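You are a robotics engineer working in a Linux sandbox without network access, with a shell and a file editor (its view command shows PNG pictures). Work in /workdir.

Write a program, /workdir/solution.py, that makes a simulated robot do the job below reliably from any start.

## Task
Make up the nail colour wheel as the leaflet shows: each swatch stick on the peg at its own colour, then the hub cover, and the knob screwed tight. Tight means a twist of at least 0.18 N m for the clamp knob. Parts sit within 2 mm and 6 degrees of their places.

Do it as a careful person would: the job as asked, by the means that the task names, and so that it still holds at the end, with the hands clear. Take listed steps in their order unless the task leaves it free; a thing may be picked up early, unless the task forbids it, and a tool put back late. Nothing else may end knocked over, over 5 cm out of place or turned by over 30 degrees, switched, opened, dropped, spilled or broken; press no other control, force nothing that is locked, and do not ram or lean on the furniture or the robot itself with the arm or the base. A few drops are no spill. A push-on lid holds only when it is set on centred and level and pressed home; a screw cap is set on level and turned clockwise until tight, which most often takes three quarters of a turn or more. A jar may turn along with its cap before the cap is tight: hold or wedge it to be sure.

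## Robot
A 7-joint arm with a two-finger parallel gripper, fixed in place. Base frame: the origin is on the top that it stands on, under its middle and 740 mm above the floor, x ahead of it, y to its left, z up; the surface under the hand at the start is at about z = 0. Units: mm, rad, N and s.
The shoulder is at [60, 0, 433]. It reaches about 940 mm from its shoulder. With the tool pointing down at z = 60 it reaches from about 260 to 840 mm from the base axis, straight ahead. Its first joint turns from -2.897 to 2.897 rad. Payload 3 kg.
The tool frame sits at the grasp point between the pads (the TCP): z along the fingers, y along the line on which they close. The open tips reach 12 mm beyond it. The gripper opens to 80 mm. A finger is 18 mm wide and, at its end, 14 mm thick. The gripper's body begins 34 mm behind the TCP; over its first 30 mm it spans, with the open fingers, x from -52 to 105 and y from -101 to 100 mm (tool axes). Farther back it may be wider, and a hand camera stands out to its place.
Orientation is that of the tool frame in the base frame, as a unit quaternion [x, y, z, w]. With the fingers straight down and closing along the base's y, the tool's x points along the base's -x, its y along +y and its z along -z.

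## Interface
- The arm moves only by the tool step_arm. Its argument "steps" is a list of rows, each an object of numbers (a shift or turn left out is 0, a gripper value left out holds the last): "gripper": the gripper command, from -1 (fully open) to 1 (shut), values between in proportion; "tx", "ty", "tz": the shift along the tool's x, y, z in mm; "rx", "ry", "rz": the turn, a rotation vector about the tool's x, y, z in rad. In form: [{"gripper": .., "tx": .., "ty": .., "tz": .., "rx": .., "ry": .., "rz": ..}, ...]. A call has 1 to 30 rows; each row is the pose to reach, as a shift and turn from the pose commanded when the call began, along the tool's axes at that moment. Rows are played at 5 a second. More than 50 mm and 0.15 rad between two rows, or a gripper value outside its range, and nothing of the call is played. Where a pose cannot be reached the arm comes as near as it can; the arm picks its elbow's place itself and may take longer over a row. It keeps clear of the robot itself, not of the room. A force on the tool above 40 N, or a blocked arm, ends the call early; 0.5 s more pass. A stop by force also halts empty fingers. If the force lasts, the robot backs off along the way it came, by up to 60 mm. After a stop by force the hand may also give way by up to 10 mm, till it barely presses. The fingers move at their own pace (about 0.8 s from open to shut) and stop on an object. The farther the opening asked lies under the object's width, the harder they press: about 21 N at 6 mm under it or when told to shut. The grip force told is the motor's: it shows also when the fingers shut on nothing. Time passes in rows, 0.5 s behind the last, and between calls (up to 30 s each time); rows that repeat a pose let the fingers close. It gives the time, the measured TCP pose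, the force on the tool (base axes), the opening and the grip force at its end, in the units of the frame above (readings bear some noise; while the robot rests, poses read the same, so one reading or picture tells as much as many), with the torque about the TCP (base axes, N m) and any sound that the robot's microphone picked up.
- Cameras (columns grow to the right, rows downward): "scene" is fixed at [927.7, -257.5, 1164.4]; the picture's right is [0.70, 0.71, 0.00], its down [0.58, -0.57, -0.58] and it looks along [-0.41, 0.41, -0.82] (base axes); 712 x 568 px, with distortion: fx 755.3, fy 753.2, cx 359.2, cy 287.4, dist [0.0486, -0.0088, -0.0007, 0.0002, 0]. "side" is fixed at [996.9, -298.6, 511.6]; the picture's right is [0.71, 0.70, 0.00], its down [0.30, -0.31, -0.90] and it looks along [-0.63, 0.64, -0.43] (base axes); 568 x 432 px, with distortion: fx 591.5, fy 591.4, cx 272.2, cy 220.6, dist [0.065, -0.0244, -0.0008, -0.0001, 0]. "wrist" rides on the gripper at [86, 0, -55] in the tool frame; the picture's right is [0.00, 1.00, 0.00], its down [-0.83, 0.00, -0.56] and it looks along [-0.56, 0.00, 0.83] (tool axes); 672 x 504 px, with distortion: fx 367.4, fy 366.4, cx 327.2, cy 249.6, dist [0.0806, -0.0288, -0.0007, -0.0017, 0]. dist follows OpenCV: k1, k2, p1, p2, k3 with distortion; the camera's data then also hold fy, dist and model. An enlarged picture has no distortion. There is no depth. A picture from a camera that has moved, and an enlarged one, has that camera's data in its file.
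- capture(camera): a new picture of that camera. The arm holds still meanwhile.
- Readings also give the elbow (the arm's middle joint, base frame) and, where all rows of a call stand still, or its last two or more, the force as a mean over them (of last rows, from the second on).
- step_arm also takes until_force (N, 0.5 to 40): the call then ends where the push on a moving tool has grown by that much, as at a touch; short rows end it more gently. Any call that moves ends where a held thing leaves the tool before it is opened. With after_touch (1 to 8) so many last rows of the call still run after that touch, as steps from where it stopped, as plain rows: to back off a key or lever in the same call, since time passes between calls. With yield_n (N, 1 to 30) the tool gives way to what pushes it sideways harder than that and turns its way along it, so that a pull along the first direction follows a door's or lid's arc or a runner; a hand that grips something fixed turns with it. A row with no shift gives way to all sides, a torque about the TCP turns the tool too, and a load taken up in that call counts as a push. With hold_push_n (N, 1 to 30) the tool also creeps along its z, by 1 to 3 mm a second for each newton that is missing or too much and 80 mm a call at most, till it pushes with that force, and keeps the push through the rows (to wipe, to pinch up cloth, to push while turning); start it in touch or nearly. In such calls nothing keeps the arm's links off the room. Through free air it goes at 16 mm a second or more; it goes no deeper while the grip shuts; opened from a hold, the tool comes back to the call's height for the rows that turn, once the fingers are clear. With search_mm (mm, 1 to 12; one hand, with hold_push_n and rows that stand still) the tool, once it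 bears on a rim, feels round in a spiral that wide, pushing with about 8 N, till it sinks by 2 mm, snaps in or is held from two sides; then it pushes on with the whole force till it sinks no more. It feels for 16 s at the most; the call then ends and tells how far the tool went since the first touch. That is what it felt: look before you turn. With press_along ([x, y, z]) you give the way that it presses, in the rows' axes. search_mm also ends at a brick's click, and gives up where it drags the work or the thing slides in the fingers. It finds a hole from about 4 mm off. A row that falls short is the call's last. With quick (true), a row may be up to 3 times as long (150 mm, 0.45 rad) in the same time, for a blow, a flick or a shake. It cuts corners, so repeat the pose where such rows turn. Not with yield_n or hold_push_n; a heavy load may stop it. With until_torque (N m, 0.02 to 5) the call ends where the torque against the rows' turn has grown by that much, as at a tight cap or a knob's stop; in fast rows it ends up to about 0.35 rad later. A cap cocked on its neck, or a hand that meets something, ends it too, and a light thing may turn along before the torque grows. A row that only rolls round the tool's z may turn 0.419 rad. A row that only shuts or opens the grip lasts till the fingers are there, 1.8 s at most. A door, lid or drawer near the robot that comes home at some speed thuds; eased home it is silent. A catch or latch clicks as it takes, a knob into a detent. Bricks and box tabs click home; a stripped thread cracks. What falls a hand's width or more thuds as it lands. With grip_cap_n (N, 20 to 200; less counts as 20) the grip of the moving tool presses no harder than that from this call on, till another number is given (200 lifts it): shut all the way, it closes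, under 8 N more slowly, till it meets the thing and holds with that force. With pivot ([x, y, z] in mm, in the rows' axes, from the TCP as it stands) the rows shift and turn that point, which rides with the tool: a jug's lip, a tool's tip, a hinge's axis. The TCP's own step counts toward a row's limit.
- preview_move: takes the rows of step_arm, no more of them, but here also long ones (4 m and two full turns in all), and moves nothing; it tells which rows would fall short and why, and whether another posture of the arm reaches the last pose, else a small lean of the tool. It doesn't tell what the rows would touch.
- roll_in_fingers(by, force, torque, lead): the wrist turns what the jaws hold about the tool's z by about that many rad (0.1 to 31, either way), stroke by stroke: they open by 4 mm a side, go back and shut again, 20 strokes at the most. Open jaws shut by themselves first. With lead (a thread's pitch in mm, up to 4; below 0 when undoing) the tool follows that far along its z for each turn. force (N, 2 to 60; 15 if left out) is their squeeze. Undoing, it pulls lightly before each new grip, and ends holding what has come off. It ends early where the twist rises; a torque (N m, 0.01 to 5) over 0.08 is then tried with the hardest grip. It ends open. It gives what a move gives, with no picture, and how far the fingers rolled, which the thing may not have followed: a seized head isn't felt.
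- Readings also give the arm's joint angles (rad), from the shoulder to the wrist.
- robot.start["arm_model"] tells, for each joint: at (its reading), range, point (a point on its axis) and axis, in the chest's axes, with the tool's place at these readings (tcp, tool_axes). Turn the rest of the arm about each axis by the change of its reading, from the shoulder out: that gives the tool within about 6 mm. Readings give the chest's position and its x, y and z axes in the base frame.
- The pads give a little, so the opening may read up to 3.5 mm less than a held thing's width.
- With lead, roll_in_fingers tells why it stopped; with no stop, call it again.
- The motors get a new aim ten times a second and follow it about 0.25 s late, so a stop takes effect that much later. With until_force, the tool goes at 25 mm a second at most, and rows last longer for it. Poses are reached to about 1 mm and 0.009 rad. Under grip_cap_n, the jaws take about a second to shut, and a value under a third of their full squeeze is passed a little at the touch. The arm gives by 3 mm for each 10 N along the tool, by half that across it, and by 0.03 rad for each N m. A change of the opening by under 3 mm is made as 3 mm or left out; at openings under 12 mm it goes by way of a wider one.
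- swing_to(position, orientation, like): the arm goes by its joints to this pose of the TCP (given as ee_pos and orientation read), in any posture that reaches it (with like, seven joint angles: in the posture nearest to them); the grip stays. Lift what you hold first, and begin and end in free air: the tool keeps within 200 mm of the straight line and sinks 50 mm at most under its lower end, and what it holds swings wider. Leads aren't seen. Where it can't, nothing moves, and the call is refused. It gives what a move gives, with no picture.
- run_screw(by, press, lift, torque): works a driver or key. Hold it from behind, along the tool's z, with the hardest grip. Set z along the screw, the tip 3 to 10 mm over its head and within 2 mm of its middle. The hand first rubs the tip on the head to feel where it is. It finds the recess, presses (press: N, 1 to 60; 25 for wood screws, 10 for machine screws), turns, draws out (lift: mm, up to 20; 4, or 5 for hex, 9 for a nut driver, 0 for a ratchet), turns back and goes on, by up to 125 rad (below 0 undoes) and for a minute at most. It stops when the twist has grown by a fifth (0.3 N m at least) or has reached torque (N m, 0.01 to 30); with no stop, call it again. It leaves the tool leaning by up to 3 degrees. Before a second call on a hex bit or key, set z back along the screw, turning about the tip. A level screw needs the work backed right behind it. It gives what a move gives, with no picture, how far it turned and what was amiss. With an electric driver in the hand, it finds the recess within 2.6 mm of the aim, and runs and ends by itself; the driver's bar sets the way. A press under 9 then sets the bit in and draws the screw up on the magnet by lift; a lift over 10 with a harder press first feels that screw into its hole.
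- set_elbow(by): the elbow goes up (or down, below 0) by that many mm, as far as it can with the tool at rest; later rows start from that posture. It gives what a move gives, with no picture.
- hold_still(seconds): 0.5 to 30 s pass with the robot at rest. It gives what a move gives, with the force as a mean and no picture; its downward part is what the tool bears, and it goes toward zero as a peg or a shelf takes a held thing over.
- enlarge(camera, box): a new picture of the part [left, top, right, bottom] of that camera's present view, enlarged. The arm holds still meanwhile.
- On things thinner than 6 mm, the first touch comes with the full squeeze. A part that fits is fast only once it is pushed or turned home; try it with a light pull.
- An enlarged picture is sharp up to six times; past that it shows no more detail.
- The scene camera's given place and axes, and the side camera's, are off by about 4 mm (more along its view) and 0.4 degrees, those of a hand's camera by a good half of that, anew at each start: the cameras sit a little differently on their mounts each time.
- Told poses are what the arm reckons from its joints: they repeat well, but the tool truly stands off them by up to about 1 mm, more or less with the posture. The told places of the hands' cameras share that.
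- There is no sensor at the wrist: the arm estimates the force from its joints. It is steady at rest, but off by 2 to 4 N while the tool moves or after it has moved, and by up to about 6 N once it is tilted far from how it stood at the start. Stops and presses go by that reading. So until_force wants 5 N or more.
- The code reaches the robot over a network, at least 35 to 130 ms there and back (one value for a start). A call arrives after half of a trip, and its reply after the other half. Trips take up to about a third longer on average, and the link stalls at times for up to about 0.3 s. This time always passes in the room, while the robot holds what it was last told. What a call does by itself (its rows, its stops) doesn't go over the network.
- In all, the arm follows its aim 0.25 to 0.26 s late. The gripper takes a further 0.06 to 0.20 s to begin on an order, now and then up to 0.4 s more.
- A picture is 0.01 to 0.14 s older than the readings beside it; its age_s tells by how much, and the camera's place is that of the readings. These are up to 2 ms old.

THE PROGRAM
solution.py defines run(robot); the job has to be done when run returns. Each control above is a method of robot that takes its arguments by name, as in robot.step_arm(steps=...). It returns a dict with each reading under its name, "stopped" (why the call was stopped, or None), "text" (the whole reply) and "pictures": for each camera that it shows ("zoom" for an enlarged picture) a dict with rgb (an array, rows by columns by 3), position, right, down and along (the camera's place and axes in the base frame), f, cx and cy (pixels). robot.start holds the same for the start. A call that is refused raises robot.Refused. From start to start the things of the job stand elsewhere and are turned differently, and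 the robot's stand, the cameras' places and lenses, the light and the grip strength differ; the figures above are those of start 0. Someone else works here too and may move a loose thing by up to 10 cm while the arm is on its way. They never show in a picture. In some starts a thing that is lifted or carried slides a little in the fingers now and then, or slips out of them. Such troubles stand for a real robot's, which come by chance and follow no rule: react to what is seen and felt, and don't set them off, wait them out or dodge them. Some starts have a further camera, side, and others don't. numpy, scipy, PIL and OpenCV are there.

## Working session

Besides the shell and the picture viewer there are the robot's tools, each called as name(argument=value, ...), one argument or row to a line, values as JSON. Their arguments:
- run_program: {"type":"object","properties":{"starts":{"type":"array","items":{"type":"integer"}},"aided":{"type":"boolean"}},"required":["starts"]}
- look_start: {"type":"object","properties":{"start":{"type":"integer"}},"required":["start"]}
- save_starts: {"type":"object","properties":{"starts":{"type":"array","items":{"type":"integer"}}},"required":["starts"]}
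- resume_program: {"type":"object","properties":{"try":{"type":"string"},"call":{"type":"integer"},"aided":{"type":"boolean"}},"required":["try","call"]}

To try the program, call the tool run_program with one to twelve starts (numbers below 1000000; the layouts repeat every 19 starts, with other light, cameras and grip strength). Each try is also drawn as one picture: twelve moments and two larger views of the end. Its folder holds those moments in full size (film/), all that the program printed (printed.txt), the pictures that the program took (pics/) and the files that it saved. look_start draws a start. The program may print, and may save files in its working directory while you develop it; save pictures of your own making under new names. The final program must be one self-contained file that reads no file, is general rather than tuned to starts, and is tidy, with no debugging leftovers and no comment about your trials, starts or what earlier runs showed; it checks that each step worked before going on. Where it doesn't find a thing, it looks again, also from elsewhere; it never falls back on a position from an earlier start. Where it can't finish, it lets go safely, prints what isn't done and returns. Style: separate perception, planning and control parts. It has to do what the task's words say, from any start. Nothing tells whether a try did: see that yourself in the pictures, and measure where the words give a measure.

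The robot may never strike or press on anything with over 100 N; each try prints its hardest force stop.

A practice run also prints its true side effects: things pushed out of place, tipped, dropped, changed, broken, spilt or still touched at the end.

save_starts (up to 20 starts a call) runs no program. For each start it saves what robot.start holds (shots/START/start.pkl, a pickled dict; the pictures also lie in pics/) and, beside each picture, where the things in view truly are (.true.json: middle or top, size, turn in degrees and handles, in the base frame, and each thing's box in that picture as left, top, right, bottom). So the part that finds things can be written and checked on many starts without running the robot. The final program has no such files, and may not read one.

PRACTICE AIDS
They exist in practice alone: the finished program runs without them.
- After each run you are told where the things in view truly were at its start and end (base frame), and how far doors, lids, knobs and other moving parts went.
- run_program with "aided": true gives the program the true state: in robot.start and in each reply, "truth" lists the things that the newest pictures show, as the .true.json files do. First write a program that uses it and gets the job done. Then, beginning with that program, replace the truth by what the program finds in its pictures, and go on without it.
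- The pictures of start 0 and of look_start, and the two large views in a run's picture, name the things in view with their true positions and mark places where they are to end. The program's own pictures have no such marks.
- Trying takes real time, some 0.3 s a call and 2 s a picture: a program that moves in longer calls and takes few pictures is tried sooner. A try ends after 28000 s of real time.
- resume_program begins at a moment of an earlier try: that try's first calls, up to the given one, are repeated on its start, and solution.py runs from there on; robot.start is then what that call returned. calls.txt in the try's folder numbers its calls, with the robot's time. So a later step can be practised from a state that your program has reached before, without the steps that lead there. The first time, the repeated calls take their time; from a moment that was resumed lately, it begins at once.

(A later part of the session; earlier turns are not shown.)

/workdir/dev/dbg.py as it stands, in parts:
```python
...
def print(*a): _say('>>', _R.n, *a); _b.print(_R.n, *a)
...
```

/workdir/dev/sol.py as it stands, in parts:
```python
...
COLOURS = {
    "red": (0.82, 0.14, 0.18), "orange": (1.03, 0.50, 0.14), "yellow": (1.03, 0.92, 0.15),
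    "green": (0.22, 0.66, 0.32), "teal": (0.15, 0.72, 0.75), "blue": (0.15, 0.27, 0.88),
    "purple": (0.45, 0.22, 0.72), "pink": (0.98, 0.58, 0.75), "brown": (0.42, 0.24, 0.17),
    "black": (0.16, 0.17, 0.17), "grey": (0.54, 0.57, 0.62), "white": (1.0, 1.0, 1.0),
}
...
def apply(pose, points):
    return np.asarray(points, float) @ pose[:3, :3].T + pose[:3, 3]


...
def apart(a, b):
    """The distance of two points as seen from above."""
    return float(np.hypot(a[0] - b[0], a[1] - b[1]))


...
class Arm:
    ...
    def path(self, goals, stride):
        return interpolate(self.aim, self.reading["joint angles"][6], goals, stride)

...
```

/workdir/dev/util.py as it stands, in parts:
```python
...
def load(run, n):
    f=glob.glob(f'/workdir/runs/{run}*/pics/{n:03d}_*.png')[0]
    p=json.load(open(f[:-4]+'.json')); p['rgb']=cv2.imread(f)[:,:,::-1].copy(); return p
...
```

```bash
cd /workdir && sed -n 420,640p src/p1_see.py; cat src/p2_plan.py
```

```text
    """The wheel's fit in a view that shows all of it, from a rough guess."""
    spots = spot_wheel(view, guess[:2, 3], 150.0, 2.0)
    if not spots:
        return Fit(guess)
    guess = best_nearby(past_parts(view, spots[0][1], []), wheel_edges, spots[0][1], nearby(5.0, 0.1), 1.0)
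    return fit_pose([past_parts(view, guess, [])], wheel_edges, guess,
                    (4, 4, 3, 0.008, 0.008, 0.05), (3.0, 2.0, 1.2, 0.8))


def calibrate(sights):
    """The hand camera's mount, the wheel's pose and the misfit in mm, from pairs of the camera's
    told pose and the wheel's pose seen from it. The wheel stands level on the table."""
    start = level(sights[-1][1][:3, 3] * [1, 1, 0], heading(sights[-1][1]))
    spread = np.array([3, 3, 3, 0.005, 0.005, 0.005, 50, 50, 0.1])
    noise = np.array([0.25, 0.25, 0.25, 0.002, 0.002, 0.001])

    def poses(values):
        change = values * spread
        return frame(change[:3], change[3:6]), start @ level((*change[6:8], 0.0), change[8])

    def misfits(values):
        mount, wheel = poses(values)
        return np.array([difference(wheel, told @ mount @ inverse(told) @ seen) for told, seen in sights])

    best = least_squares(lambda values: np.r_[values, np.ravel(misfits(values) / noise)], np.zeros(9)).x
    return *poses(best), max(np.abs(misfits(best)[:, :3]).max(), np.abs(best[:6]).max() / 5)


@dataclass(frozen=True)
class Shape:
    """What is needed to find one kind of loose part."""
    outline: callable
    thickness: float
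    supports: tuple = (BOARD_TOP, 0.0)
    yaws: tuple = (0.0,)
    middle: tuple = (0.0, 0.0, 0.0)
    tile: float = 40.0
    least: float = 0.74
    play: tuple = (1.5, 0.5, 1.0, 0.01, 0.02, 0.0)


FINGERS_SHADOW = corners((20.0, -BAR_HALF_WIDTH, 0.0), (44.0, BAR_HALF_WIDTH, 0.0))
STICK = Shape(stick_edges, BAR_THICKNESS, supports=(RAIL_TOP, BOARD_TOP, 0.0), yaws=tuple(np.arange(72) * np.pi / 36),
              middle=(38.0, 0.0, 0.0), tile=300.0, play=(1.5, 0.5, 1.0, 0.1, 0.03, 0.01))
COVER = Shape(cover_edges, COVER_HEIGHT, least=0.7)
KNOB = Shape(knob_edges, KNOB_HEIGHT, least=0.8)
SHAPES = {**dict.fromkeys(COLOURS, STICK), "cover": COVER, "knob": KNOB}


def find_parts(view, shape, middle, half, count):
    """Fits of the parts of one shape that a view shows within a square, best first."""
    spread = (3.0, 3.0, 1.0, 0.0, 0.0, 0.08 if len(shape.yaws) > 1 else 0.0)
    fits = [fit_pose([view], shape.outline, guess, spread, (2.5, 1.5)) for support in shape.supports
            for guess in search_outline(view, shape, support + shape.thickness, middle, half, count)]
    found = {}
    for fit in sorted(fits, key=lambda fit: -fit.rating):
        place = apply(fit.pose, shape.middle)
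        pixel = view.project(place)
        if fit.rating >= shape.least and all(apart(pixel, other) > 12 * view.pixels_per_mm(place) for other in found):
            found[tuple(pixel)] = fit
    return list(found.values())


def colour_mismatch(view, pose):
    """How unlike each of the colours a stick's nail is, allowing for shade and gloss."""
    nail = view.colour(apply(pose, [(x, y, 2.0) for x in np.arange(55.0, 70.0, 2.0) for y in (-3.5, -1.2, 1.2, 3.5)]))
    bar = view.colour(apply(pose, [(x, y, 0.0) for x in np.arange(36.0, 49.0, 2.0) for y in (-2.0, 0.0, 2.0)]))
    if nail is None or bar is None:
        return {}
    paint = (np.array(list(COLOURS.values())) * [1.0, 1.04, 1.12]) ** 2.2
    mismatch = [np.linalg.norm((np.exp(shade) * (paint + gloss)) ** (1 / 2.2) - nail / (bar + 1), axis=1)
                + 0.06 * shade ** 2
                for shade, gloss in product(np.linspace(-1.8, 1.2, 21), (0.01, 0.025, 0.05, 0.08, 0.12))]
    return dict(zip(COLOURS, np.min(mismatch, axis=0)))


def may_be(view, pose, name):
    """Whether a stick's nail may have this colour."""
    mismatch = colour_mismatch(view, pose)
    return bool(mismatch) and mismatch[name] < min(mismatch.values()) + 0.1


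def sight_parts(view, shapes, middle, half):
    """What a view shows within a square, as (doubt, name, pose) for each name that a part may have."""
    sightings = []
    for shape in shapes:
        for fit in find_parts(view, shape, middle, half, 14 if shape is STICK else 3):
            names = (colour_mismatch(view, fit.pose) if shape is STICK
                     else {name: 0.0 for name in SHAPES if SHAPES[name] is shape})
            sightings += [(mismatch + 0.5 * (1 - fit.rating), name, fit.pose) for name, mismatch in names.items()]
    return sightings


def same_part(a, b):
    """Whether two sightings are of one part, though they may differ about its height."""
    return apart(a[:3, 3], b[:3, 3]) < 32 and abs(apply(inverse(a), b[:3, 3])[1]) < 14


def in_a_seat(pose, wheel, seated):
    return any(close(at_height(pose, 0.0), at_height(seat(wheel, name), 0.0), 10.0, 0.15) for name in seated)


def name_parts(sightings, last_known):
    """Gives each name to one part at most, the clearest cases first."""
    def doubt(sighting):
        value, name, pose = sighting
        return value - 0.12 * (name in last_known and same_part(last_known[name], pose))

    named = {}
    for sighting in sorted(sightings, key=doubt):
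        _, name, pose = sighting
        if doubt(sighting) < 0.3 and name not in named and not any(same_part(pose, other) for other in named.values()):
            named[name] = pose
    return named


def colours_agree(view, wheel):
    """Whether the colours in sight fit this turn of the wheel better than any other."""
    white, seen = max(np.percentile(view.image, 90), 1.0), {}
    for index in range(len(COLOURS)):
        colour = view.colour(apply(wheel, [radius * unit(side - index * SECTOR) + [0, 0, FLOOR_Z] for radius, side
                                           in product(np.arange(50.0, 68.0, 3.0), (-0.18, -0.15, 0.15, 0.18))]))
        if colour is not None:
            seen[index] = tint(colour / white)
    if len(seen) < 3:
        return False
    paints = tint(list(COLOURS.values()))
    unlike = [np.var(np.array(list(seen.values())) - np.roll(paints, turn, axis=0)[list(seen)], axis=0).sum()
              for turn in range(len(COLOURS))]
    return np.argmin(unlike) == 0


def track_wheel(view, guess, seated):
    """The wheel's pose near a guess, or None."""
    for shift in (0.0, 5.0, 14.0):
        pose = best_nearby(past_parts(view, guess, seated), wheel_edges, guess,
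                           nearby(shift, shift / 150, 6 if shift else 0), shift / 7)
        fit = fit_pose([past_parts(view, pose, seated)], wheel_edges, pose,
                       (2.0, 2.0, 0.5, 0.002, 0.002, 0.02), (2.0, 1.2, 0.7))
        if fit.bears_out(divider=0.6, rim=0.45) and colours_agree(past_parts(view, fit.pose, seated), fit.pose):
            return level(fit.pose[:3, 3], heading(fit.pose))
    return None


def find_wheel(view, guess, seated):
    """The wheel's pose, or None, where it may have been shifted and turned a good way from a guess."""
    rims = search_outline(view, Shape(only(wheel_edges, "hub", "rim"), 0.0, middle=(0.0, 0.0, SEAT_Z)),
                          SEAT_Z, guess[:2, 3], 130.0, 2)
    for place, turn in product([*rims, guess], sorted(np.arange(-6, 7) * 0.12, key=abs)):
        wheel = track_wheel(view, level(place[:3, 3], heading(guess) + turn), seated)
        if wheel is not None:
            return wheel
    return None


def identify(view, name, last_known):
    """The pose of a part in a close view of where it was last seen, or None."""
    shape = SHAPES[name]
    named = name_parts(sight_parts(view, [shape], apply(last_known[name], shape.middle), 60.0), last_known)
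    if name not in named:
        return None
    return fit_pose([view], shape.outline, named[name], (1.0, 1.0, 0.5, 0.0, 0.0, 0.02), (1.2, 0.7)).pose


def identify_askew(views, name, near, half):
    """The fit of a part that may lie tilted and at any height, from views that differ, or None."""
    shape = replace(SHAPES[name], outline=unsigned(SHAPES[name].outline))
    spread = (3.0, 3.0, 8.0, 0.1, 0.2, 0.08 if name in COLOURS else 0.0)
    fits = []
    for view, support in product(views, np.arange(0.0, 45.0, 7.0)):
        for guess in search_outline(view, shape, support + shape.thickness, near, half, 8):
            fit = fit_pose([view], shape.outline, guess, spread, (3.0, 2.0, 1.2))
            if fit.quality > 0.6 and (name not in COLOURS or may_be(view, fit.pose, name)):
                fits.append(fit_pose(views, shape.outline, fit.pose, spread, (4.0, 2.5, 1.5, 0.8)))
    return max((fit for fit in fits if fit.rating > 0.7), key=lambda fit: fit.evidence, default=None)


def fit_held(view, name, hand, held):
    """The fit of a part in the fingers, where it may have slid down or tipped, most likely by little."""
    def merit(fit):
        change = difference(hand @ held, fit.pose)
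        return fit.evidence * (1 - 0.02 * abs(change[2]) - abs(change[4]))

    shape, outline = SHAPES[name], unsigned(SHAPES[name].outline)
    if name in COLOURS:
        view = view.without([apply(hand @ held, FINGERS_SHADOW)], 0.3)
    slides = [frame((0, 0, z)) for z in np.arange(-9.0, 4.0, 0.5)]
    guesses = [best_nearby(view, outline, hand @ tipped(held, tip), slides, 0.5) for tip in np.linspace(-0.4, 0.4, 25)]
    stayed, *slipped = (fit_pose([view], outline, guess, shape.play, (1.5, 1.0, 0.6))
                        for guess in [hand @ held, *guesses])
    best = max(slipped, key=merit)
    return stayed if merit(stayed) > 0.95 * merit(best) else best


def fit_seated(views, name, wheel):
    """How well some views bear out that a part is in its seat."""
    outline = unsigned(only(stick_edges, "nail", "root", "side") if name in COLOURS else SHAPES[name].outline)
    return fit_pose(views, outline, seat(wheel, name), (0.4, 0.4, 0.3, 0.0, 0.0, 0.01), (1.2, 0.7))


def knob_gap(view, wheel):
    """How far above its seat the knob stands on the post, or None if it is not seen there.
    Only its top counts, since the cover mirrors its foot."""
    outline, place = unsigned(only(knob_edges, "top")), seat(wheel, "knob")
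    fit = max((fit_pose([view], outline, raised(place, z), (0.2, 0.2, 1.5, 0.0, 0.0, 0.0), (1.5, 0.8))
               for z in np.arange(-1.0, 15.0, 1.5)), key=lambda fit: fit.evidence)
    return fit.pose[2, 3] - place[2, 3] if fit.quality > 0.6 else None


def sits_right(view, name, wheel):
    if name == "knob":
        gap = knob_gap(view, wheel)
        return gap is not None and gap < THREAD_TRAVEL + 1.5
    return fit_seated([view.without([post_solid(wheel)])], name, wheel).quality > 0.7


# ======================================================================================
# Planning
# ======================================================================================

SURVEY_HEIGHT, CARRY_HEIGHT, APPROACH = 285.0, 100.0, 60.0
NEAREST_WRIST, EASY_WRIST, FARTHEST_WRIST = 219.0, 248.0, 712.0
GRIP_ALONG, GRIP_ABOVE, MOST_LEAN, SLANTS = 29.0, 4.0, 0.46, np.radians(np.arange(-40, 41, 5))
LONG_STROKE, SHORT_STROKE, KNOB_SQUEEZE = 4.2, 1.2, 26.0


def azimuth(position):
    return float(np.arctan2(position[1] - SHOULDER[1], position[0] - SHOULDER[0]))


def hand_yaw(pose):
    """The heading in which the hand's camera looks."""
    return heading(pose @ frame(turn=(0, np.pi, 0)))


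def twist(pose, near=-WRIST_MIDDLE):
    """The hand's yaw against the arm's plane: about what the last joint turns back from zero."""
    return near + wrap(hand_yaw(pose) - azimuth(pose[:3, 3]) - near)


def interpolate(start, last_joint, goals, stride):
    """Rows along straight lines. A large turn goes the way that keeps the last joint in its range."""
    poses, twisted = [], twist(start, -last_joint)
    for goal in goals:
        turn = wrap(hand_yaw(goal) - hand_yaw(start))
        twisted += turn - wrap(azimuth(goal[:3, 3]) - azimuth(start[:3, 3]))
        if abs(turn) > 0.3:
            turn, twisted = turn + twist(goal) - twisted, twist(goal)
        shift = goal[:3, 3] - start[:3, 3]
        rest = difference(start, level((0, 0, 0), -turn) @ goal)[3:]
        count = int(max(np.linalg.norm(shift) / stride, (abs(turn) + np.linalg.norm(rest)) / 0.135)) + 1
        for share in np.arange(1, count + 1) / count:
            pose = level((0, 0, 0), share * turn) @ start @ frame(turn=share * rest)
            pose[:3, 3] = start[:3, 3] + share * shift
            poses.append(pose)
        start = goal
    return poses


def looking_at(target, yaw, distance, lean=0.0):
    """The tool pose from which the camera has the target in the middle of its picture."""
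    turned = hand_pose((0, 0, 0), yaw, lean)
    return frame(target - apply(turned, CAMERA_PLACE + distance * CAMERA_AXIS)) @ turned


def wrist_offset(pose):
    """Where the wrist is from the shoulder with the tool at this pose: across the tool and along it."""
    offset = apply(pose, (0, 0, -WRIST_BEHIND)) - SHOULDER
    return np.linalg.norm(offset @ pose[:3, :2]) - WRIST_ASIDE, offset @ pose[:3, 2]


def wrist_distance(pose):
    return float(np.hypot(*wrist_offset(pose)))


def wrist_bend(pose):
    """How far the hand is bent back against the forearm, with the elbow up."""
    distance = wrist_distance(pose)
    inner = np.arccos(np.clip((FOREARM ** 2 + distance ** 2 - UPPER_ARM ** 2) / (2 * FOREARM * distance), -1.0, 1.0))
    return float(inner + FOREARM_CRANK - np.arctan2(*wrist_offset(pose)))


def within_reach(pose, least=EASY_WRIST):
    """The pose, shifted along its radius so that the wrist has room."""
    outward = unit(azimuth(pose[:3, 3]))
    shifted = (frame(side * shift * outward) @ pose for shift in np.arange(0.0, 600.0, 4.0) for side in (1, -1))
    return next((other for other in shifted if least <= wrist_distance(other) <= FARTHEST_WRIST), pose)


def aloft(pose, height=CARRY_HEIGHT):
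    """The nearest pose in which the hand is above all things on the table."""
    return within_reach(at_height(pose, max(pose[2, 3], height)), NEAREST_WRIST)


def turning_place(wheel):
    """Where, over the wheel or next to it, the hand has room to turn at any height."""
    return within_reach(hand_pose((*wheel[:2, 3], SHOULDER[2] - WRIST_BEHIND), 0.0), EASY_WRIST - 6.0)[:2, 3]


def lookouts(position):
    """High poses from which the hand's camera sees the table all round."""
    yaws = np.clip(azimuth(position) + 0.7 * np.array([0, 1, 2, 1, 0, -1, -2, -3]), -1.6, 2.0)
    return [hand_pose(SHOULDER * [1, 1, 0] + 420.0 * unit(yaw) + [0, 0, 380.0], yaw, -0.3) for yaw in yaws]


def sweep(position, count):
    """Evenly spread yaws, in an order that the last joint can follow at this position."""
    return azimuth(position) - WRIST_MIDDLE + (np.arange(count) - (count - 1) / 2) * 2 * np.pi / count


def backed(pose, by):
    """The tool pose drawn back along the fingers."""
    return pose @ frame((0, 0, -by))


def grip_width(name):
    return 2 * {"cover": BOSS_RADIUS, "knob": KNOB_RADIUS}.get(name, BAR_HALF_WIDTH)


def plain_grasp(name, part):
    """The tool pose that holds a part square: a stick by its bar, the camera towards the hole."""
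    return part @ hand_pose({"cover": (0, 0, -0.3), "knob": (0, 0, -2.5)}.get(name, (GRIP_ALONG, 0, GRIP_ABOVE)), 0.0)


def opening_for(name, part, grasp):
    """The opening with which the fingers go down round a part."""
    along, across, _ = np.abs(part[:3, :3].T @ grasp[:3, 1]) if name in COLOURS else (0.0, 1.0, 0.0)
    return (grip_width(name) + 10.0 + 2 * FINGER_HALF_WIDTH * along) / across


def tip_clearance(name, part, grasp):
    """How far the open fingers stay above the rails, the board or the cover's disc."""
    gap = opening_for(name, part, grasp) / 2
    tips = list(product(np.linspace(-FINGER_HALF_WIDTH, FINGER_HALF_WIDTH, 4),
                        (-gap - FINGER_THICKNESS, -gap, gap, gap + FINGER_THICKNESS), TIP - np.arange(0.0, 13.0, 3.0)))
    x, _, z = apply(inverse(part) @ grasp, tips).T
    if name in COLOURS:
        free = (x > BETWEEN_RAILS[0]) & (x < BETWEEN_RAILS[1])
        return np.min(z + BAR_THICKNESS + (RAIL_TOP - BOARD_TOP) * free)
    return z.min() + (BOSS_HEIGHT if name == "cover" else KNOB_HEIGHT)


def bite(part, grasp):
    """How far below a part's top the shut fingers reach."""
    return -apply(inverse(part) @ grasp, [(side * FINGER_HALF_WIDTH, 0, TIP) for side in (-1, 1)])[:, 2].min()


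def in_sight(name, part, hand):
    """Whether the arm's plate leaves enough of a part to be seen from this tool pose."""
    marks = [(0.0, 0.0, 0.0), (70.0, 0.0, 0.0)] if name in COLOURS else cylinder(BOSS_RADIUS, -BOSS_HEIGHT, 0.0)
    return not behind_plate(apply(hand, CAMERA_PLACE), apply(part, marks)).any()


def has_room(pose):
    """Whether the hand stays above the rails and clear of the arm's plate."""
    points = apply(pose, HAND_SURFACE)
    return points[:, 2].min() > RAIL_TOP + 2.0 and np.linalg.norm(off_plate(points), axis=1).min() > 3.5


def suits_seat(name, wheel, lean):
    """Whether the arm can bring a part to its seat with the hand at this lean."""
    goal = placing(name, wheel, square_hold(name, lean))
    return (has_room(goal) and wrist_bend(goal) < MOST_BEND
            and wrist_distance(raised(goal, 20.0)) > NEAREST_WRIST and wrist_distance(goal) < FARTHEST_WRIST)


def needs_new_grasp(name, wheel, lean):
    """Whether a part held at this lean has to be laid down and taken at another."""
    return abs(lean) > MOST_LEAN or (not suits_seat(name, wheel, lean) and any(
        suits_seat(name, wheel, other) for other in SLANTS[np.abs(SLANTS) < MOST_LEAN]))


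def slants(name, part, wheel):
    """Turns of the hand away from the plain grasp as (skew, roll, lean), the most harmless first.
    A stick rights itself against a skew as the fingers close; a roll or a lean stays."""
    if name in COLOURS:
        skews = {skew: 9 * abs(skew) + 10 * skew ** 2 for skew in SLANTS}
    else:
        skews = {azimuth(part[:3, 3]) - heading(part) + step * np.pi / 6: 0.1 * abs(step) for step in range(-5, 7)}
    rolls = [0.0] if name == "cover" else SLANTS[np.abs(SLANTS) < 0.36]
    leans = {lean: 22 * abs(lean) + 6 * sum(needs_new_grasp(name, wheel, lean + give) for give in (-0.05, 0, 0.05))
             for lean in SLANTS}
    return sorted(product(skews, rolls, leans), key=lambda turn: skews[turn[0]] + 14 * abs(turn[1]) + leans[turn[2]])


def way_in(grasp):
    """The poses that lead to a grasp: along the fingers at first, and at last straight down."""
    return backed(grasp, APPROACH), raised(backed(grasp, 25.0), 12.0), raised(grasp, 18.0)


def grasps(name, part, wheel):
    """Tool poses that take a part, and on the way to which the camera sees it, the plainest first."""
    for (skew, roll, lean), along in product(slants(name, part, wheel), (0.0, -4.0, 4.0) if name in COLOURS else (0.0,)):
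        grasp = plain_grasp(name, part) @ frame((-along, 0, PAD), (0, 0, -skew)) @ frame(turn=(roll, 0, 0)) \
            @ frame(turn=(0, -lean, 0)) @ frame((0, 0, -PAD))
        grasp = raised(grasp, max(0.0, 1.1 - tip_clearance(name, part, grasp)))
        if (bite(part, grasp) > (6.0 if name in COLOURS else 9.0)
                and NEAREST_WRIST + 5.0 < wrist_distance(grasp) < FARTHEST_WRIST
                and all(map(has_room, (grasp, *way_in(grasp)))) and in_sight(name, part, backed(grasp, APPROACH))):
            yield grasp


def lean_of(held):
    """By how much the hand must lower its camera to hold a part level."""
    return float(np.arctan2(-held[0, 2], -held[2, 2]))


def square_hold(name, lean):
    """How a part lies in the tool frame when it is held plainly, but for a lean."""
    return tipped(inverse(plain_grasp(name, np.eye(4))), lean)


def held_pose(name, part, hand):
    """How a part lies in the tool frame once the flat pads have closed on it and set it square."""
    x, _, z = apply(inverse(hand) @ plain_grasp(name, part), (0, 0, PAD))
    return frame((x, 0, z - PAD)) @ square_hold(name, lean_of(inverse(hand) @ part))


def setting_down(name, place, held, yaw):
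    """The tool pose that brings a held part to a place. A round part goes there with the hand at `yaw`."""
    if name not in COLOURS:
        place = level(place[:3, 3], yaw - hand_yaw(inverse(held)))
    return place @ inverse(held)


def placing(name, wheel, held):
    """The tool pose that puts a held part into its seat, or the knob on the end of its thread."""
    return setting_down(name, raised(seat(wheel, name), THREAD_TRAVEL * (name == "knob")), held, azimuth(wheel[:3, 3]))


def resting_place(name, homes, seated):
    """Of the places from which such parts were taken and which are free, the handiest."""
    free = [pose for owner, pose in homes.items() if SHAPES[owner] is SHAPES[name] and owner in (name, *seated)]
    return min(free, key=lambda pose: abs(apart(pose[:3, 3], SHOULDER) - 480.0))


def lifting(grasp):
    """The way out from a grasp. Next to the arm's plate it leads away from that before it leads up."""
    clear, away = backed(grasp, 20.0), off_plate(grasp[:3, 3]) * [1, 1, 0]
    distance = max(np.linalg.norm(away), 1.0)
    return clear, frame(45.0 * away / distance) @ clear if distance < 70.0 else backed(grasp, 55.0)


def winding_grasp(wheel, gap):
    """The tool pose round the knob on its post, with the wrist wound back for a stroke."""
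    place = seat(wheel, "knob")[:3, 3] + [0, 0, gap]
    return plain_grasp("knob", level(place, azimuth(place) - WRIST_MIDDLE + LONG_STROKE / 2))
```

```bash
cd /workdir && cat src/p3_control.py src/p4_job.py
```

```text
# ======================================================================================
# Control
# ======================================================================================

class Trouble(Exception):
    """A step did not work."""


class Arm:
    """Moves the tool through poses, and takes pictures with the hand's camera."""

    ROWS_PER_CALL = 20

    def __init__(self, robot):
        self.robot = robot
        self.reading = robot.start
        self.aim = self.pose
        self.mount = np.eye(4)

    @property
    def pose(self):
        return frame(self.reading["ee_pos"], Rotation.from_quat(self.reading["orientation"]).as_rotvec())

    @property
    def opening(self):
        return self.reading["width"]

    @property
    def torque(self):
        return self.reading["ft_torque"][2]

    @property
    def twist(self):
        return twist(self.aim, -self.reading["joint angles"][6])

    @property
    def flipped(self):
        """Whether the upper arm has rolled over, which costs the hand some of its reach."""
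        return abs(self.reading["joint angles"][2]) > np.pi / 2

    def rows(self, poses, opening=None):
        """The rows for these poses. Past half a turn, the rotation vector goes on growing."""
        grip = {} if opening is None else {"gripper": 1 - 2 * float(opening) / FULL_OPENING}
        rows, before = [], np.zeros(3)
        for pose in poses:
            shift, turn = np.split(difference(self.aim, pose), 2)
            if np.linalg.norm(turn - before) > np.pi:
                turn = turn * (1 - 2 * np.pi / np.linalg.norm(turn))
            rows.append(dict(zip(("tx", "ty", "tz", "rx", "ry", "rz"), np.r_[shift, turn].tolist()), **grip))
            before = turn
        return rows

    def path(self, goals, stride):
        return interpolate(self.aim, self.reading["joint angles"][6], goals, stride)

    def note(self, reading, aim):
        """Keeps track of the commanded pose, from which rows count. Tells whether the tool is at `aim`."""
        self.reading = reading
        error = difference(aim, self.pose)
        arrived = not reading["stopped"] and close(aim, self.pose, 2.5, 0.03)
        shift_gain = 0.2 if arrived else 1.0
        turn_gain = 0.1 if np.linalg.norm(error[3:]) < 0.012 else 1.0
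        self.aim = aim @ frame(shift_gain * error[:3], turn_gain * error[3:])
        return arrived

    def reaches(self, *goals):
        poses = self.path(goals, 60.0)
        poses = [poses[i] for i in np.unique(np.linspace(0, len(poses) - 1, 30).round().astype(int))]
        try:
            return "every row is in reach" in self.robot.preview_move(steps=self.rows(poses))["text"]
        except self.robot.Refused:
            return False

    def move(self, *goals, opening=None, stride=40.0, **guards):
        """Goes through the poses in straight lines. Tells whether nothing stopped the tool."""
        poses = self.path(goals, stride)
        for first in range(0, max(len(poses) - 1, 1), self.ROWS_PER_CALL):
            part = poses[first:first + self.ROWS_PER_CALL + 1]
            self.note(self.robot.step_arm(steps=self.rows(part + part[-1:], opening), **guards), part[-1])
            if self.reading["stopped"] or not close(part[-1], self.pose, 15.0, 0.12):
                return False
        return True

    def go(self, *goals, **options):
        """A move that has to arrive."""
        for way in (goals, goals[-1:], goals[-1:]):
            if not self.move(*way, **options):
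                break
            if close(goals[-1], self.pose, 2.5, 0.03):
                return
        raise Trouble("the arm did not get there: " + (self.reading["stopped"] or "out of reach"))

    def grip(self, opening, **options):
        """Opens or shuts the fingers. A stop by force halts them, so they are then told again."""
        for _ in range(3):
            self.note(self.robot.step_arm(steps=self.rows([self.aim] * 2, opening), **options), self.aim)
            if not self.reading["stopped"]:
                return

    def holds(self, width):
        return abs(self.opening + 1.0 - width) < 2.5

    def roll(self, by, rate, pitch=0.0, **guards):
        """Turns the tool clockwise about its axis, `rate` rad a row, following a thread of this pitch."""
        count = int(abs(by) / rate) + 1
        poses = [self.aim @ frame((0, 0, pitch * turn / (2 * np.pi)), (0, 0, turn))
                 for turn in by * np.arange(1, count + 1) / count]
        return self.note(self.robot.step_arm(steps=self.rows(poses + poses[-1:]), **guards), poses[-1])

    def bear_down(self, push):
        self.note(self.robot.step_arm(steps=self.rows([self.aim] * 4), hold_push_n=push), self.aim)

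    def feel(self, push, width):
        """Presses straight down and feels round in a spiral until the held part sinks."""
        down = (-self.aim[2, :3]).tolist()
        self.note(self.robot.step_arm(steps=self.rows([self.aim] * 5), hold_push_n=push, search_mm=width,
                                      press_along=down), self.aim)

    def raise_elbow(self):
        self.note(self.robot.set_elbow(by=400.0), self.aim)

    def unflip(self):
        """Swings the arm into the posture in which its shoulder faces the tool."""
        posture = [azimuth(self.aim[:3, 3]), 0.0, 0.0, 2.4, 0.0, 0.8, -twist(self.aim)]
        self.note(self.robot.swing_to(position=self.reading["ee_pos"], orientation=self.reading["orientation"],
                                      like=posture), self.aim)

    def look(self):
        """A picture of the hand's camera, with the fingers masked out."""
        view = View(self.robot.capture(camera="wrist")["pictures"]["wrist"], self.mount)
        return view.without([apply(self.pose, finger) for finger in fingers(self.opening)], 0.3)


class Job:
    """The steps of the job, and what is known of the things on the table."""

    ATTEMPTS = 7
    ROUNDS = 3
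    STROKES = 22

    def __init__(self, robot):
        self.robot = robot
        self.arm = Arm(robot)
        self.wheel = None
        self.open_space = None
        self.surveys = 0
        self.parts = {}
        self.homes = {}
        self.held = None
        self.seated = []
        self.twists = []
        self.tight = False

    # ---- the job as a whole

    def attempt(self, label, step, attempts):
        """Tries a step until it works, telling it how often it has failed. Tells whether it worked."""
        for failures in range(attempts):
            try:
                step(failures)
                return True
            except (Trouble, self.robot.Refused) as trouble:
                print(f"{label}: {trouble}")
        return False

    def make_up(self):
        """Does the steps in their order, as far as each of them works."""
        if not self.attempt("wheel", lambda _: self.prepare(), self.ROUNDS):
            return
        for _ in range(self.ROUNDS):
            for name in self.missing(COLOURS):
                self.assemble(name)
            self.attempt("sticks", lambda _: self.inspect(), self.ROUNDS)
            if not self.missing(COLOURS):
                break
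        if not self.missing(COLOURS) and self.assemble("cover") and self.assemble("knob"):
            self.tight = self.attempt("tightening", self.tighten, self.ATTEMPTS)

    def missing(self, names):
        return [name for name in names if name not in self.seated]

    def assemble(self, name):
        """Takes a part and puts it on the wheel. If that keeps failing, the part is let go."""
        def step(failures):
            if self.still_holds(name) and (failures % 2 == 0 or self.holds_awkwardly(name)):
                self.lay_down(name)
            if not self.still_holds(name):
                self.take(name, failures)
            self.put_on(name)

        if not self.attempt(name, step, self.ATTEMPTS) and self.still_holds(name):
            self.attempt(name, lambda failures: self.let_go(name) if failures else self.lay_down(name), 2)
        return name in self.seated

    def withdraw(self):
        """Takes the open hand clear of everything."""
        self.arm.grip(self.arm.opening + 8.0 if self.arm.opening < FULL_OPENING - 8.0 else FULL_OPENING)
        self.arm.move(aloft(self.arm.aim, 1.5 * CARRY_HEIGHT))

    # ---- getting about

    def route(self, goal):
        """The way to a pose, in one or two legs: up, across and down. The hand turns and climbs only
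        in the open space over the wheel."""
        first, last = aloft(self.arm.aim), aloft(goal)
        low = min(first[2, 3], last[2, 3]) < SURVEY_HEIGHT - 20
        if low and (abs(wrap(hand_yaw(last) - hand_yaw(first))) > 0.4 or abs(first[2, 3] - last[2, 3]) > 80):
            before, after = (hand_pose((*self.open_space, pose[2, 3]), hand_yaw(pose)) for pose in (first, last))
            return [[first, before], [after, last, goal]]
        return [[first, last, goal]]

    def travel(self, goal, **options):
        for number, leg in enumerate(self.route(goal)):
            if number:
                self.arm.raise_elbow()
            self.arm.go(*leg, **options)

    def limber_up(self, yaw):
        """Brings the hand over the open space with the arm in its usual posture."""
        if self.arm.flipped:
            self.travel(hand_pose((*self.open_space, SHOULDER[2]), azimuth(self.open_space) - WRIST_MIDDLE))
            self.arm.unflip()
        self.travel(hand_pose((*self.open_space, CARRY_HEIGHT), yaw))
        self.arm.raise_elbow()

    # ---- looking

    def prepare(self):
        self.locate_wheel()
        self.calibrate()
        self.survey()

    def locate_wheel(self):
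        """Spots the wheel with any camera, and makes sure of it from a safe height."""
        pictures = self.robot.start["pictures"]
        self.arm.go(at_height(self.arm.pose, max(SURVEY_HEIGHT, self.arm.pose[2, 3])))
        for lookout in lookouts(self.arm.pose[:3, 3]):
            spots = [spot for picture in pictures.values() for spot in spot_wheel(View(picture))]
            for _, place in sorted(spots, key=lambda spot: -spot[0])[:2]:
                self.arm.move(within_reach(looking_at(place[:3, 3], hand_yaw(self.arm.aim), 450.0, -0.3)))
                for likeness, wheel in spot_wheel(self.arm.look(), place[:2, 3], 150.0, 2.0):
                    if likeness > 0.68:
                        self.wheel, self.open_space = wheel, turning_place(wheel)
                        return
            self.arm.move(lookout)
            pictures = {camera: self.robot.capture(camera=camera)["pictures"][camera] for camera in pictures}
        raise Trouble("it was not found")

    def calibrate(self):
        """Looks at the wheel from four sides, to learn its pose and how the hand's camera sits."""
        sights = []
        for yaw in np.tile(sweep(self.wheel[:3, 3], 4), 3):
            self.travel(within_reach(looking_at(self.wheel[:3, 3] + 10 * unit(yaw) + [0, 0, 15], yaw, 190.0),
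                                     NEAREST_WRIST))
            view = self.arm.look()
            fit = fit_empty_wheel(view, self.wheel)
            if fit.rating > 0.65:
                self.wheel = fit.pose
                sights = sights[-3:] + [(view.told, fit.pose)]
                mount, wheel, misfit = calibrate(sights)
                if len(sights) == 4 and misfit < 0.8:
                    self.arm.mount, self.wheel = mount, wheel
                    return
        raise Trouble("it was not seen well enough to measure it")

    def survey(self):
        """Looks all round for the parts that are not yet on the wheel, each time from other places."""
        names = self.missing(SHAPES)
        centre, sightings = np.r_[self.open_space, 0.0], []
        count, outward = ((6, 30.0), (5, 130.0), (6, -70.0))[self.surveys % 3]
        self.surveys += 1
        for yaw in sweep(centre, count)[::-1]:
            self.travel(within_reach(hand_pose(centre + [0, 0, SURVEY_HEIGHT] + outward * unit(yaw), yaw, 0.08)))
            view = self.arm.look()
            sightings += sight_parts(view, {SHAPES[name] for name in names}, view.eye + 220 * unit(yaw), 270.0)
        self.parts.update(name_parts([(doubt, name, pose) for doubt, name, pose in sightings
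                                      if name in names and not in_a_seat(pose, self.wheel, self.seated)], self.parts))

    def see_wheel(self, view):
        """Measures the wheel anew. If it is not in this view, it is sought from farther off."""
        wheel = track_wheel(view, self.wheel, self.seated)
        if wheel is not None:
            self.wheel = wheel
            return
        for yaw, distance in zip(hand_yaw(self.arm.aim) + np.array([0.0, 2.1, 4.2]), (260.0, 300.0, 230.0)):
            self.travel(within_reach(looking_at(self.wheel[:3, 3], yaw, distance)))
            wheel = find_wheel(self.arm.look(), self.wheel, self.seated)
            if wheel is not None:
                self.wheel = wheel
                break
        raise Trouble("the wheel was not seen where it had been")

    def see_loose(self, name):
        """Measures the part below the hand. One that has been handled or moved may lie askew, which
        takes a second view."""
        views = [self.arm.look()]
        part = None if name in self.homes else identify(views[0], name, self.parts)
        if part is not None:
            return part
        aside = [self.arm.aim @ frame((0, side, -20.0)) for side in (45.0, -45.0, 0.0)]
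        self.arm.go(next((pose for pose in aside if has_room(pose) and self.arm.reaches(pose)), self.arm.aim))
        views = [view.without([post_solid(self.wheel)]) for view in (*views, self.arm.look())]
        fit = identify_askew(views, name, apply(self.parts[name], SHAPES[name].middle), 70.0)
        if fit is None:
            del self.parts[name]
            raise Trouble("it was not where it had been")
        return fit.pose

    def see_held(self, name):
        """Measures the part in the fingers and the wheel in one picture."""
        view = self.arm.look()
        fit = fit_held(view.without([post_solid(self.wheel)]), name, self.arm.pose, self.held)
        if fit.quality < 0.6:
            raise Trouble("it was not made out in the fingers")
        self.held = inverse(self.arm.pose) @ fit.pose
        self.see_wheel(view.without(solids(name, fit.pose)))

    def inspect(self):
        """Looks at the wheel from two sides, and strikes off the sticks that are not in their seats."""
        views = []
        for yaw in sweep(self.wheel[:3, 3], 2):
            self.travel(within_reach(looking_at(self.wheel[:3, 3] + [0, 0, 20], yaw, 200.0), NEAREST_WRIST),
                        opening=FULL_OPENING)
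            views.append(self.arm.look().without([post_solid(self.wheel)]))
            self.see_wheel(views[-1])
        self.seated = [name for name in self.seated if fit_seated(views, name, self.wheel).quality > 0.65]

    # ---- taking

    def choose_grasp(self, name, failures):
        """The plainest grasp that the arm reaches. After failures, the first few are put last."""
        options = grasps(name, self.parts[name], self.wheel)
        tried = list(islice(options, 4 * failures))
        for grasp in chain(islice(options, 120), tried):
            if self.arm.reaches(*sum(self.route(backed(grasp, APPROACH)), []), *way_in(grasp), raised(grasp, -2.0)):
                return grasp
        del self.parts[name]
        raise Trouble("it is out of reach")

    def take(self, name, failures):
        if name not in self.parts:
            self.survey()
            if name not in self.parts:
                raise Trouble("it was not found")
        self.limber_up(hand_yaw(next(grasps(name, self.parts[name], self.wheel), self.arm.aim)))
        self.travel(backed(self.choose_grasp(name, failures), APPROACH), opening=grip_width(name) + 14.0)
        part = self.parts[name] = self.see_loose(name)
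        self.homes.setdefault(name, part)
        grasp = self.choose_grasp(name, failures)
        opening, way = opening_for(name, part, grasp), way_in(grasp)
        if not close(way[0], self.arm.aim, 80.0, 0.4):
            self.travel(way[0])
        self.arm.go(*way, opening=opening)
        self.arm.move(grasp, stride=4.0, until_force=8.0)
        if not close(grasp, self.arm.pose, 5.5, 0.05):
            self.arm.move(*way[::-1], stride=20.0)
            raise Trouble("the fingers met something beside it")
        self.arm.grip(0.0)
        if not self.arm.holds(grip_width(name)):
            self.arm.grip(opening)
            self.arm.move(*way[::-1], stride=20.0)
            raise Trouble("the fingers did not close on it")
        self.held = held_pose(name, part, self.arm.pose)
        clear, away = lifting(self.arm.aim)
        self.arm.go(clear, stride=10.0)
        self.arm.go(away)

    def still_holds(self, name):
        """Whether the part is in the fingers. If it has slipped out, it is to be sought below them."""
        if self.held is not None and self.arm.opening < grip_width(name) - 5.0:
            lost = self.arm.pose @ self.held
            self.parts[name], self.held = level((*lost[:2, 3], RAIL_TOP + BAR_THICKNESS), heading(lost)), None
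        return self.held is not None

    def holds_awkwardly(self, name):
        return needs_new_grasp(name, self.wheel, lean_of(self.held))

    # ---- setting down

    def release(self, name):
        self.arm.grip(grip_width(name) + 4.5)
        self.parts[name], self.held = self.arm.pose @ self.held, None
        self.arm.go(backed(self.arm.aim, 16.0), stride=8.0)
        self.arm.go(aloft(self.arm.aim))

    def let_go(self, name):
        """Sets the held part down on whatever is below it."""
        self.arm.move(at_height(self.arm.aim, TIP), stride=5.0, until_force=6.0)
        self.release(name)

    def lay_down(self, name):
        """Puts the held part back on a board, from where it can be taken afresh."""
        place = resting_place(name, self.homes, self.seated)
        goal = setting_down(name, place, self.held, hand_yaw(next(grasps(name, place, self.wheel), self.arm.aim)))
        clear, away = lifting(goal)
        self.travel(away)
        self.arm.go(clear)
        self.arm.move(raised(goal, -1.0), stride=3.0, until_force=6.0)
        self.release(name)

    def lower(self, name):
        """Lowers the held part into its seat, feeling round for the peg or post if it catches."""
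        def shortfall():
            return self.arm.pose[2, 3] - goal[2, 3]

        goal = placing(name, self.wheel, self.held)
        self.arm.go(raised(goal, {"cover": 38.0, "knob": 12.0}.get(name, 10.0)))
        self.arm.move(raised(goal, 0.3), stride=4.0 if name == "cover" else 2.0, until_force=6.0)
        if shortfall() > 1.5:
            self.arm.feel(6.0, 3.0)
        if shortfall() > (5.0 if name == "knob" else 1.5):
            self.arm.go(raised(self.arm.aim, 12.0), stride=6.0)
            raise Trouble("it did not go down into its seat")

    def put_on(self, name):
        """Measures the held part against the wheel from two heights, seats it and checks it."""
        for above in (70.0, 45.0 if name == "cover" else 22.0):
            if self.holds_awkwardly(name):
                raise Trouble("it has to be laid down and taken at another slant")
            self.travel(within_reach(raised(placing(name, self.wheel, self.held), above), NEAREST_WRIST))
            self.see_held(name)
        self.lower(name)
        self.release(name)
        view = self.arm.look()
        self.see_wheel(view.without(solids(name, self.parts[name])))
        if not sits_right(view, name, self.wheel):
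            raise Trouble("it does not sit right")
        self.seated.append(name)

    # ---- tightening

    def see_knob(self):
        """Measures the wheel, and tells how far the knob still stands above its seat."""
        view = self.arm.look()
        self.see_wheel(view.without(solids("knob", self.parts["knob"])))
        gap = knob_gap(view, self.wheel)
        if gap is None:
            raise Trouble("the knob was not made out on its post")
        self.parts["knob"] = raised(seat(self.wheel, "knob"), gap)
        return gap

    def stroke(self, running, push):
        """Turns the knob and lets go; tells the twist that it bore. A running knob gets a long stroke.
        Else the stroke is short and bears down, so that the wheel cannot turn along; it is limited by
        the pads' slip, since a stop by torque backs the hand off and would loosen the knob."""
        self.arm.grip(0.0, grip_cap_n=KNOB_SQUEEZE)
        gripped = self.arm.holds(grip_width("knob"))
        if gripped and running:
            self.arm.roll(LONG_STROKE, 0.3, THREAD_PITCH, until_torque=0.3)
        elif gripped:
            self.arm.bear_down(push)
            self.arm.roll(SHORT_STROKE, 0.3, hold_push_n=push)
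        loaded = self.arm.torque
        self.arm.grip(grip_width("knob") + 14.0)
        if not gripped:
            raise Trouble("the fingers did not close on the knob")
        return loaded - self.arm.torque

    def tighten(self, failures):
        """Screws the knob down until it has borne more than the twist asked for over three strokes.
        After a failure, such as the wheel's turning along, it bears down harder."""
        self.travel(aloft(winding_grasp(self.wheel, 0.0)), opening=grip_width("knob") + 14.0)
        gap, running = self.see_knob(), not self.twists
        for _ in range(self.STROKES):
            if gap < 1.0 and len(self.twists) == 3 and np.mean(self.twists) > 1.2 * TIGHT_TORQUE:
                print(f"the knob bore a twist of {np.mean(self.twists):.2f} N m")
                return
            self.arm.go(winding_grasp(self.wheel, gap))
            running = running and gap > 0.0
            borne = self.stroke(running, min(8.0 + 4.0 * failures, 16.0))
            self.twists = [*self.twists[-2:], borne] if not running and gap < 1.0 else []
            self.arm.roll(self.arm.twist + WRIST_MIDDLE - LONG_STROKE / 2, 0.4)
            before, gap = gap, self.see_knob()
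            running = before - gap > 0.4 or (gap > 1.0 and not running)
        raise Trouble("the knob did not get tight")


def run(robot):
    job = Job(robot)
    job.make_up()
    job.attempt("withdrawing", lambda _: job.withdraw(), 2)
    undone = [f"putting on the {name}{' stick' * (name in COLOURS)}" for name in job.missing(SHAPES)]
    undone += [] if job.tight else ["tightening the knob"]
    print("not done: " + ", ".join(undone) if undone else "the wheel is made up")
```

```bash
cd /workdir && cat dev/mk.sh dev/x_all.py dev/mk_surv.py dev/br.sh dev/lg.sh
```

```text
#!/bin/bash
cd /workdir; cat src/p[0-9]*.py | python3 -c "import sys; print(sys.stdin.read().rstrip())" > dev/sol.py; cp dev/sol.py solution.py
if [ -n "$1" ]; then cat dev/dbg.py "$@" >> solution.py; fi
python3 -m py_compile solution.py
def print(*a):
    _say('>>', _R.n, *a); _b.print(_R.n, *a)
def _margin(view, pose, name):
    m = colour_mismatch(view, pose)
    if name not in m: return 'none'
    o = min((k for k in m if k != name), key=m.get)
    return f"{name} {m[name]:.2f} {o} {m[o] - m[name]:+.2f}"
_wrapf('sits_right', lambda r, v, name, w: f"{r} " + (_margin(v, seat(w, name), name) if name in COLOURS else name))
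_id = identify
def identify(v, name, last):
    r = _id(v, name, last)
    if r is not None and name in COLOURS: _say('  pickcol', _margin(v, r, name))
    return r
_st = _Job.stroke
def _stroke(s, running, push):
    r = _st(s, running, push); _say('  stroke', running, round(r, 2), s.arm.reading['ee_pos'][2]); return r
Job.stroke = _stroke
_run = run
def run(robot):
    try: _run(robot)
    finally: _dump()
import os; os.environ['OMP_NUM_THREADS']='1'; os.environ['OPENBLAS_NUM_THREADS']='1'
import sys,pickle,glob,re; sys.path.insert(0,'dev')
from sol import *; from util import *
from multiprocessing import Pool
cv2.setNumThreads(1)
def one(f):
    o=pickle.load(open(f,'rb')); run=f.split('/')[1]
    L=[l for l in o['log'] if not l['parts'] and abs(l['reading']['ee_pos'][2]-285)<3 and l['wheel'] is not None][-6:]
    if len(L)<6: return None
    out=[]
    for l in L:
        v,H,_=entry(o,l['n']); yaw=hand_yaw(H)
        for fit in find_parts(v,STICK,v.eye+220*unit(yaw),270.0,14):
            p=fit.pose
            nail=v.colour(apply(p,[(x,y,2.0) for x in np.arange(55.0,70.0,2.0) for y in (-3.5,-1.2,1.2,3.5)]))
            bar=v.colour(apply(p,[(x,y,0.0) for x in np.arange(36.0,49.0,2.0) for y in (-2.0,0.0,2.0)]))
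            out.append(dict(n=l['n'],pose=p,rating=fit.rating,mis=colour_mismatch(v,p),nail=nail,bar=bar,eye=v.eye))
    return run,out
if __name__=='__main__':
    fs=[f for f in sorted(glob.glob('runs/0*/out.pkl')) if int(f[5:8])>=17]
    with Pool(2) as p: R=[r for r in p.map(one,fs,1) if r]
    pickle.dump(R,open('dev/surv.pkl','wb')); print(len(R))
#!/bin/bash
for d in /workdir/runs/$1*; do echo "== $d pv=$(grep -c '  pv ' $d/log.txt) feel=$(grep -c 'it sank and' $d/log.txt) strokes: $(grep -E 'stroke False' $d/log.txt | awk '{printf "%s ",$3}') gap: $(grep knob_gap $d/log.txt | tail -4 | awk '{printf "%s ",$3}') grip $(python3 -c "
import pickle;o=pickle.load(open('$d/out.pkl','rb'));print(max(l['reading']['grasp_force'] for l in o['log']))")"; grep -v -E "  pv |track_wheel \[|fit_held|identify [a-z]+ \[|fit_seated|fit_empty_wheel|the force on the tool changed by as|the torque grew|it sank and bears|gap |spot_wheel|held -?[0-9]|INSPECT|  grasp |found 14|pickcol|sits_right True|  stroke |bore a twist|is made up" $d/log.txt | cut -c1-${2:-220}; done
#!/bin/bash
grep -v "  pv " /workdir/runs/$1*/log.txt | sed 's/the force on the tool changed by as much as was asked.*|/force/; s/it sank and bears again, or is held from two sides;/sank/; s/the commanded pose is now the measured one//' | cut -c1-${2:-200}
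```

```bash
cd /workdir && cat > dev/t_name.py <<'EOF'
import sys,pickle,re; sys.path.insert(0,'dev')
from sol import *
from scipy.optimize import linear_sum_assignment
R=pickle.load(open('dev/surv.pkl','rb')); LL=pickle.load(open('dev/layouts.pkl','rb'))
names=list(COLOURS)
tot=[]
for run,S in R:
    lay=int(run.split('start')[1])%19
    T={n:np.array(c) for n,(_,c,y) in zip(names,LL[lay][1:13])}
    groups={n:[] for n in names}; false=0
    for s in S:
        mid=apply(s['pose'],(38.6,0,0))
        n=min(names,key=lambda n:apart(T[n],mid))
        if apart(T[n],mid)<10 and s['mis']: groups[n].append(s)
        else: false+=1
    missing=[n for n in names if not groups[n]]
    # greedy margin
    D=np.array([[min([s['mis'][m]+0.5*(1-s['rating']) for s in groups[n]] or [9]) for m in names] for n in names])
    A=np.array([[np.mean([s['mis'][m] for s in groups[n]] or [9]) for m in names] for n in names])
    # greedy: margin for pair (i,j): min(D[i,j],D[j,i]) - min(D[i,i],D[j,j])
    g=min((min(D[i,j],D[j,i])-min(D[i,i],D[j,j]),names[i],names[j]) for i in range(12) for j in range(i) if groups[names[i]] and groups[names[j]])
    h=min(((A[i,j]+A[j,i]-A[i,i]-A[j,j]),names[i],names[j]) for i in range(12) for j in range(i) if groups[names[i]] and groups[names[j]])
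    h2=min(((D[i,j]+D[j,i]-D[i,i]-D[j,j]),names[i],names[j]) for i in range(12) for j in range(i) if groups[names[i]] and groups[names[j]])
    print(run,'n',len(S),'false',false,'miss',missing,'greedy %.3f %s %s'%g,'| mean %.3f %s %s'%h,'| min %.3f %s %s'%h2, 'maxD %.2f'%max(D[i,i] for i in range(12) if D[i,i]<9))
EOF
python3 dev/t_name.py
```

```text
017_start13 n 33 false 6 miss ['red', 'green'] greedy 0.087 white grey | mean 0.199 white grey | min 0.198 white grey maxD 0.06
018_start13 n 33 false 6 miss ['green', 'pink'] greedy 0.093 white grey | mean 0.202 white grey | min 0.204 white grey maxD 0.11
019_start18 n 31 false 1 miss [] greedy 0.108 white grey | mean 0.205 white grey | min 0.220 white grey maxD 0.08
019_start5 n 37 false 1 miss [] greedy 0.102 black brown | mean 0.204 grey black | min 0.213 black brown maxD 0.07
019_start9 n 39 false 2 miss [] greedy 0.097 white grey | mean 0.200 white grey | min 0.198 white grey maxD 0.06
020_start2 n 37 false 5 miss [] greedy 0.088 white grey | mean 0.203 white grey | min 0.202 white grey maxD 0.16
020_start3 n 35 false 7 miss ['green'] greedy 0.083 black brown | mean 0.206 white grey | min 0.211 white grey maxD 0.09
020_start4 n 35 false 3 miss [] greedy 0.108 black brown | mean 0.221 white grey | min 0.214 white grey maxD 0.09
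020_start7 n 36 false 6 miss ['pink'] greedy 0.091 grey black | mean 0.202 white grey | min 0.214 white grey maxD 0.07
020_start8 n 37 false 3 miss [] greedy 0.088 white grey | mean 0.202 white grey | min 0.197 white grey maxD 0.06
021_start0 n 35 false 6 miss [] greedy 0.092 white grey | mean 0.206 white grey | min 0.202 white grey maxD 0.15
021_start1 n 33 false 5 miss [] greedy 0.081 grey black | mean 0.231 white grey | min 0.231 white grey maxD 0.10
021_start11 n 35 false 4 miss [] greedy 0.086 white grey | mean 0.204 white grey | min 0.210 white grey maxD 0.06
021_start14 n 34 false 4 miss [] greedy 0.105 black brown | mean 0.189 grey black | min 0.209 black brown maxD 0.11
021_start17 n 32 false 6 miss ['pink'] greedy 0.092 white grey | mean 0.229 black brown | min 0.230 black brown maxD 0.21
021_start2 n 36 false 3 miss [] greedy 0.092 black brown | mean 0.220 white grey | min 0.225 white grey maxD 0.17
026_start0 n 35 false 4 miss [] greedy 0.090 white grey | mean 0.196 white grey | min 0.200 white grey maxD 0.15
026_start1 n 34 false 5 miss [] greedy 0.090 grey black | mean 0.218 white grey | min 0.235 white grey maxD 0.09
026_start11 n 37 false 6 miss [] greedy 0.093 white grey | mean 0.201 white grey | min 0.209 white grey maxD 0.07
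026_start2 n 36 false 2 miss [] greedy 0.092 white grey | mean 0.218 white grey | min 0.217 white grey maxD 0.15
026_start6 n 34 false 3 miss [] greedy 0.090 white grey | mean 0.181 white grey | min 0.206 white grey maxD 0.22
026_start9 n 39 false 2 miss [] greedy 0.103 orange red | mean 0.198 white grey | min 0.210 white grey maxD 0.05
028_start10 n 35 false 4 miss [] greedy 0.108 white grey | mean 0.190 white grey | min 0.192 white grey maxD 0.11
028_start12 n 37 false 4 miss [] greedy 0.071 grey black | mean 0.217 white grey | min 0.194 grey black maxD 0.06
028_start14 n 34 false 6 miss [] greedy 0.104 white grey | mean 0.203 grey black | min 0.201 white grey maxD 0.10
028_start15 n 36 false 2 miss [] greedy 0.114 white grey | mean 0.206 white grey | min 0.227 white grey maxD 0.07
028_start16 n 31 false 2 miss [] greedy 0.097 white grey | mean 0.198 white grey | min 0.215 black brown maxD 0.11
028_start20 n 35 false 6 miss [] greedy 0.085 grey black | mean 0.203 white grey | min 0.229 white grey maxD 0.09
028_start25 n 33 false 0 miss [] greedy 0.069 grey black | mean 0.143 white grey | min 0.151 white grey maxD 0.13
028_start30 n 37 false 6 miss [] greedy 0.095 white grey | mean 0.214 white grey | min 0.207 grey black maxD 0.07
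028_start5 n 36 false 0 miss [] greedy 0.102 black brown | mean 0.209 black brown | min 0.203 grey black maxD 0.07
```

```bash
cd /workdir && dev/mk.sh dev/x_all.py
```

```text
(no output)
```

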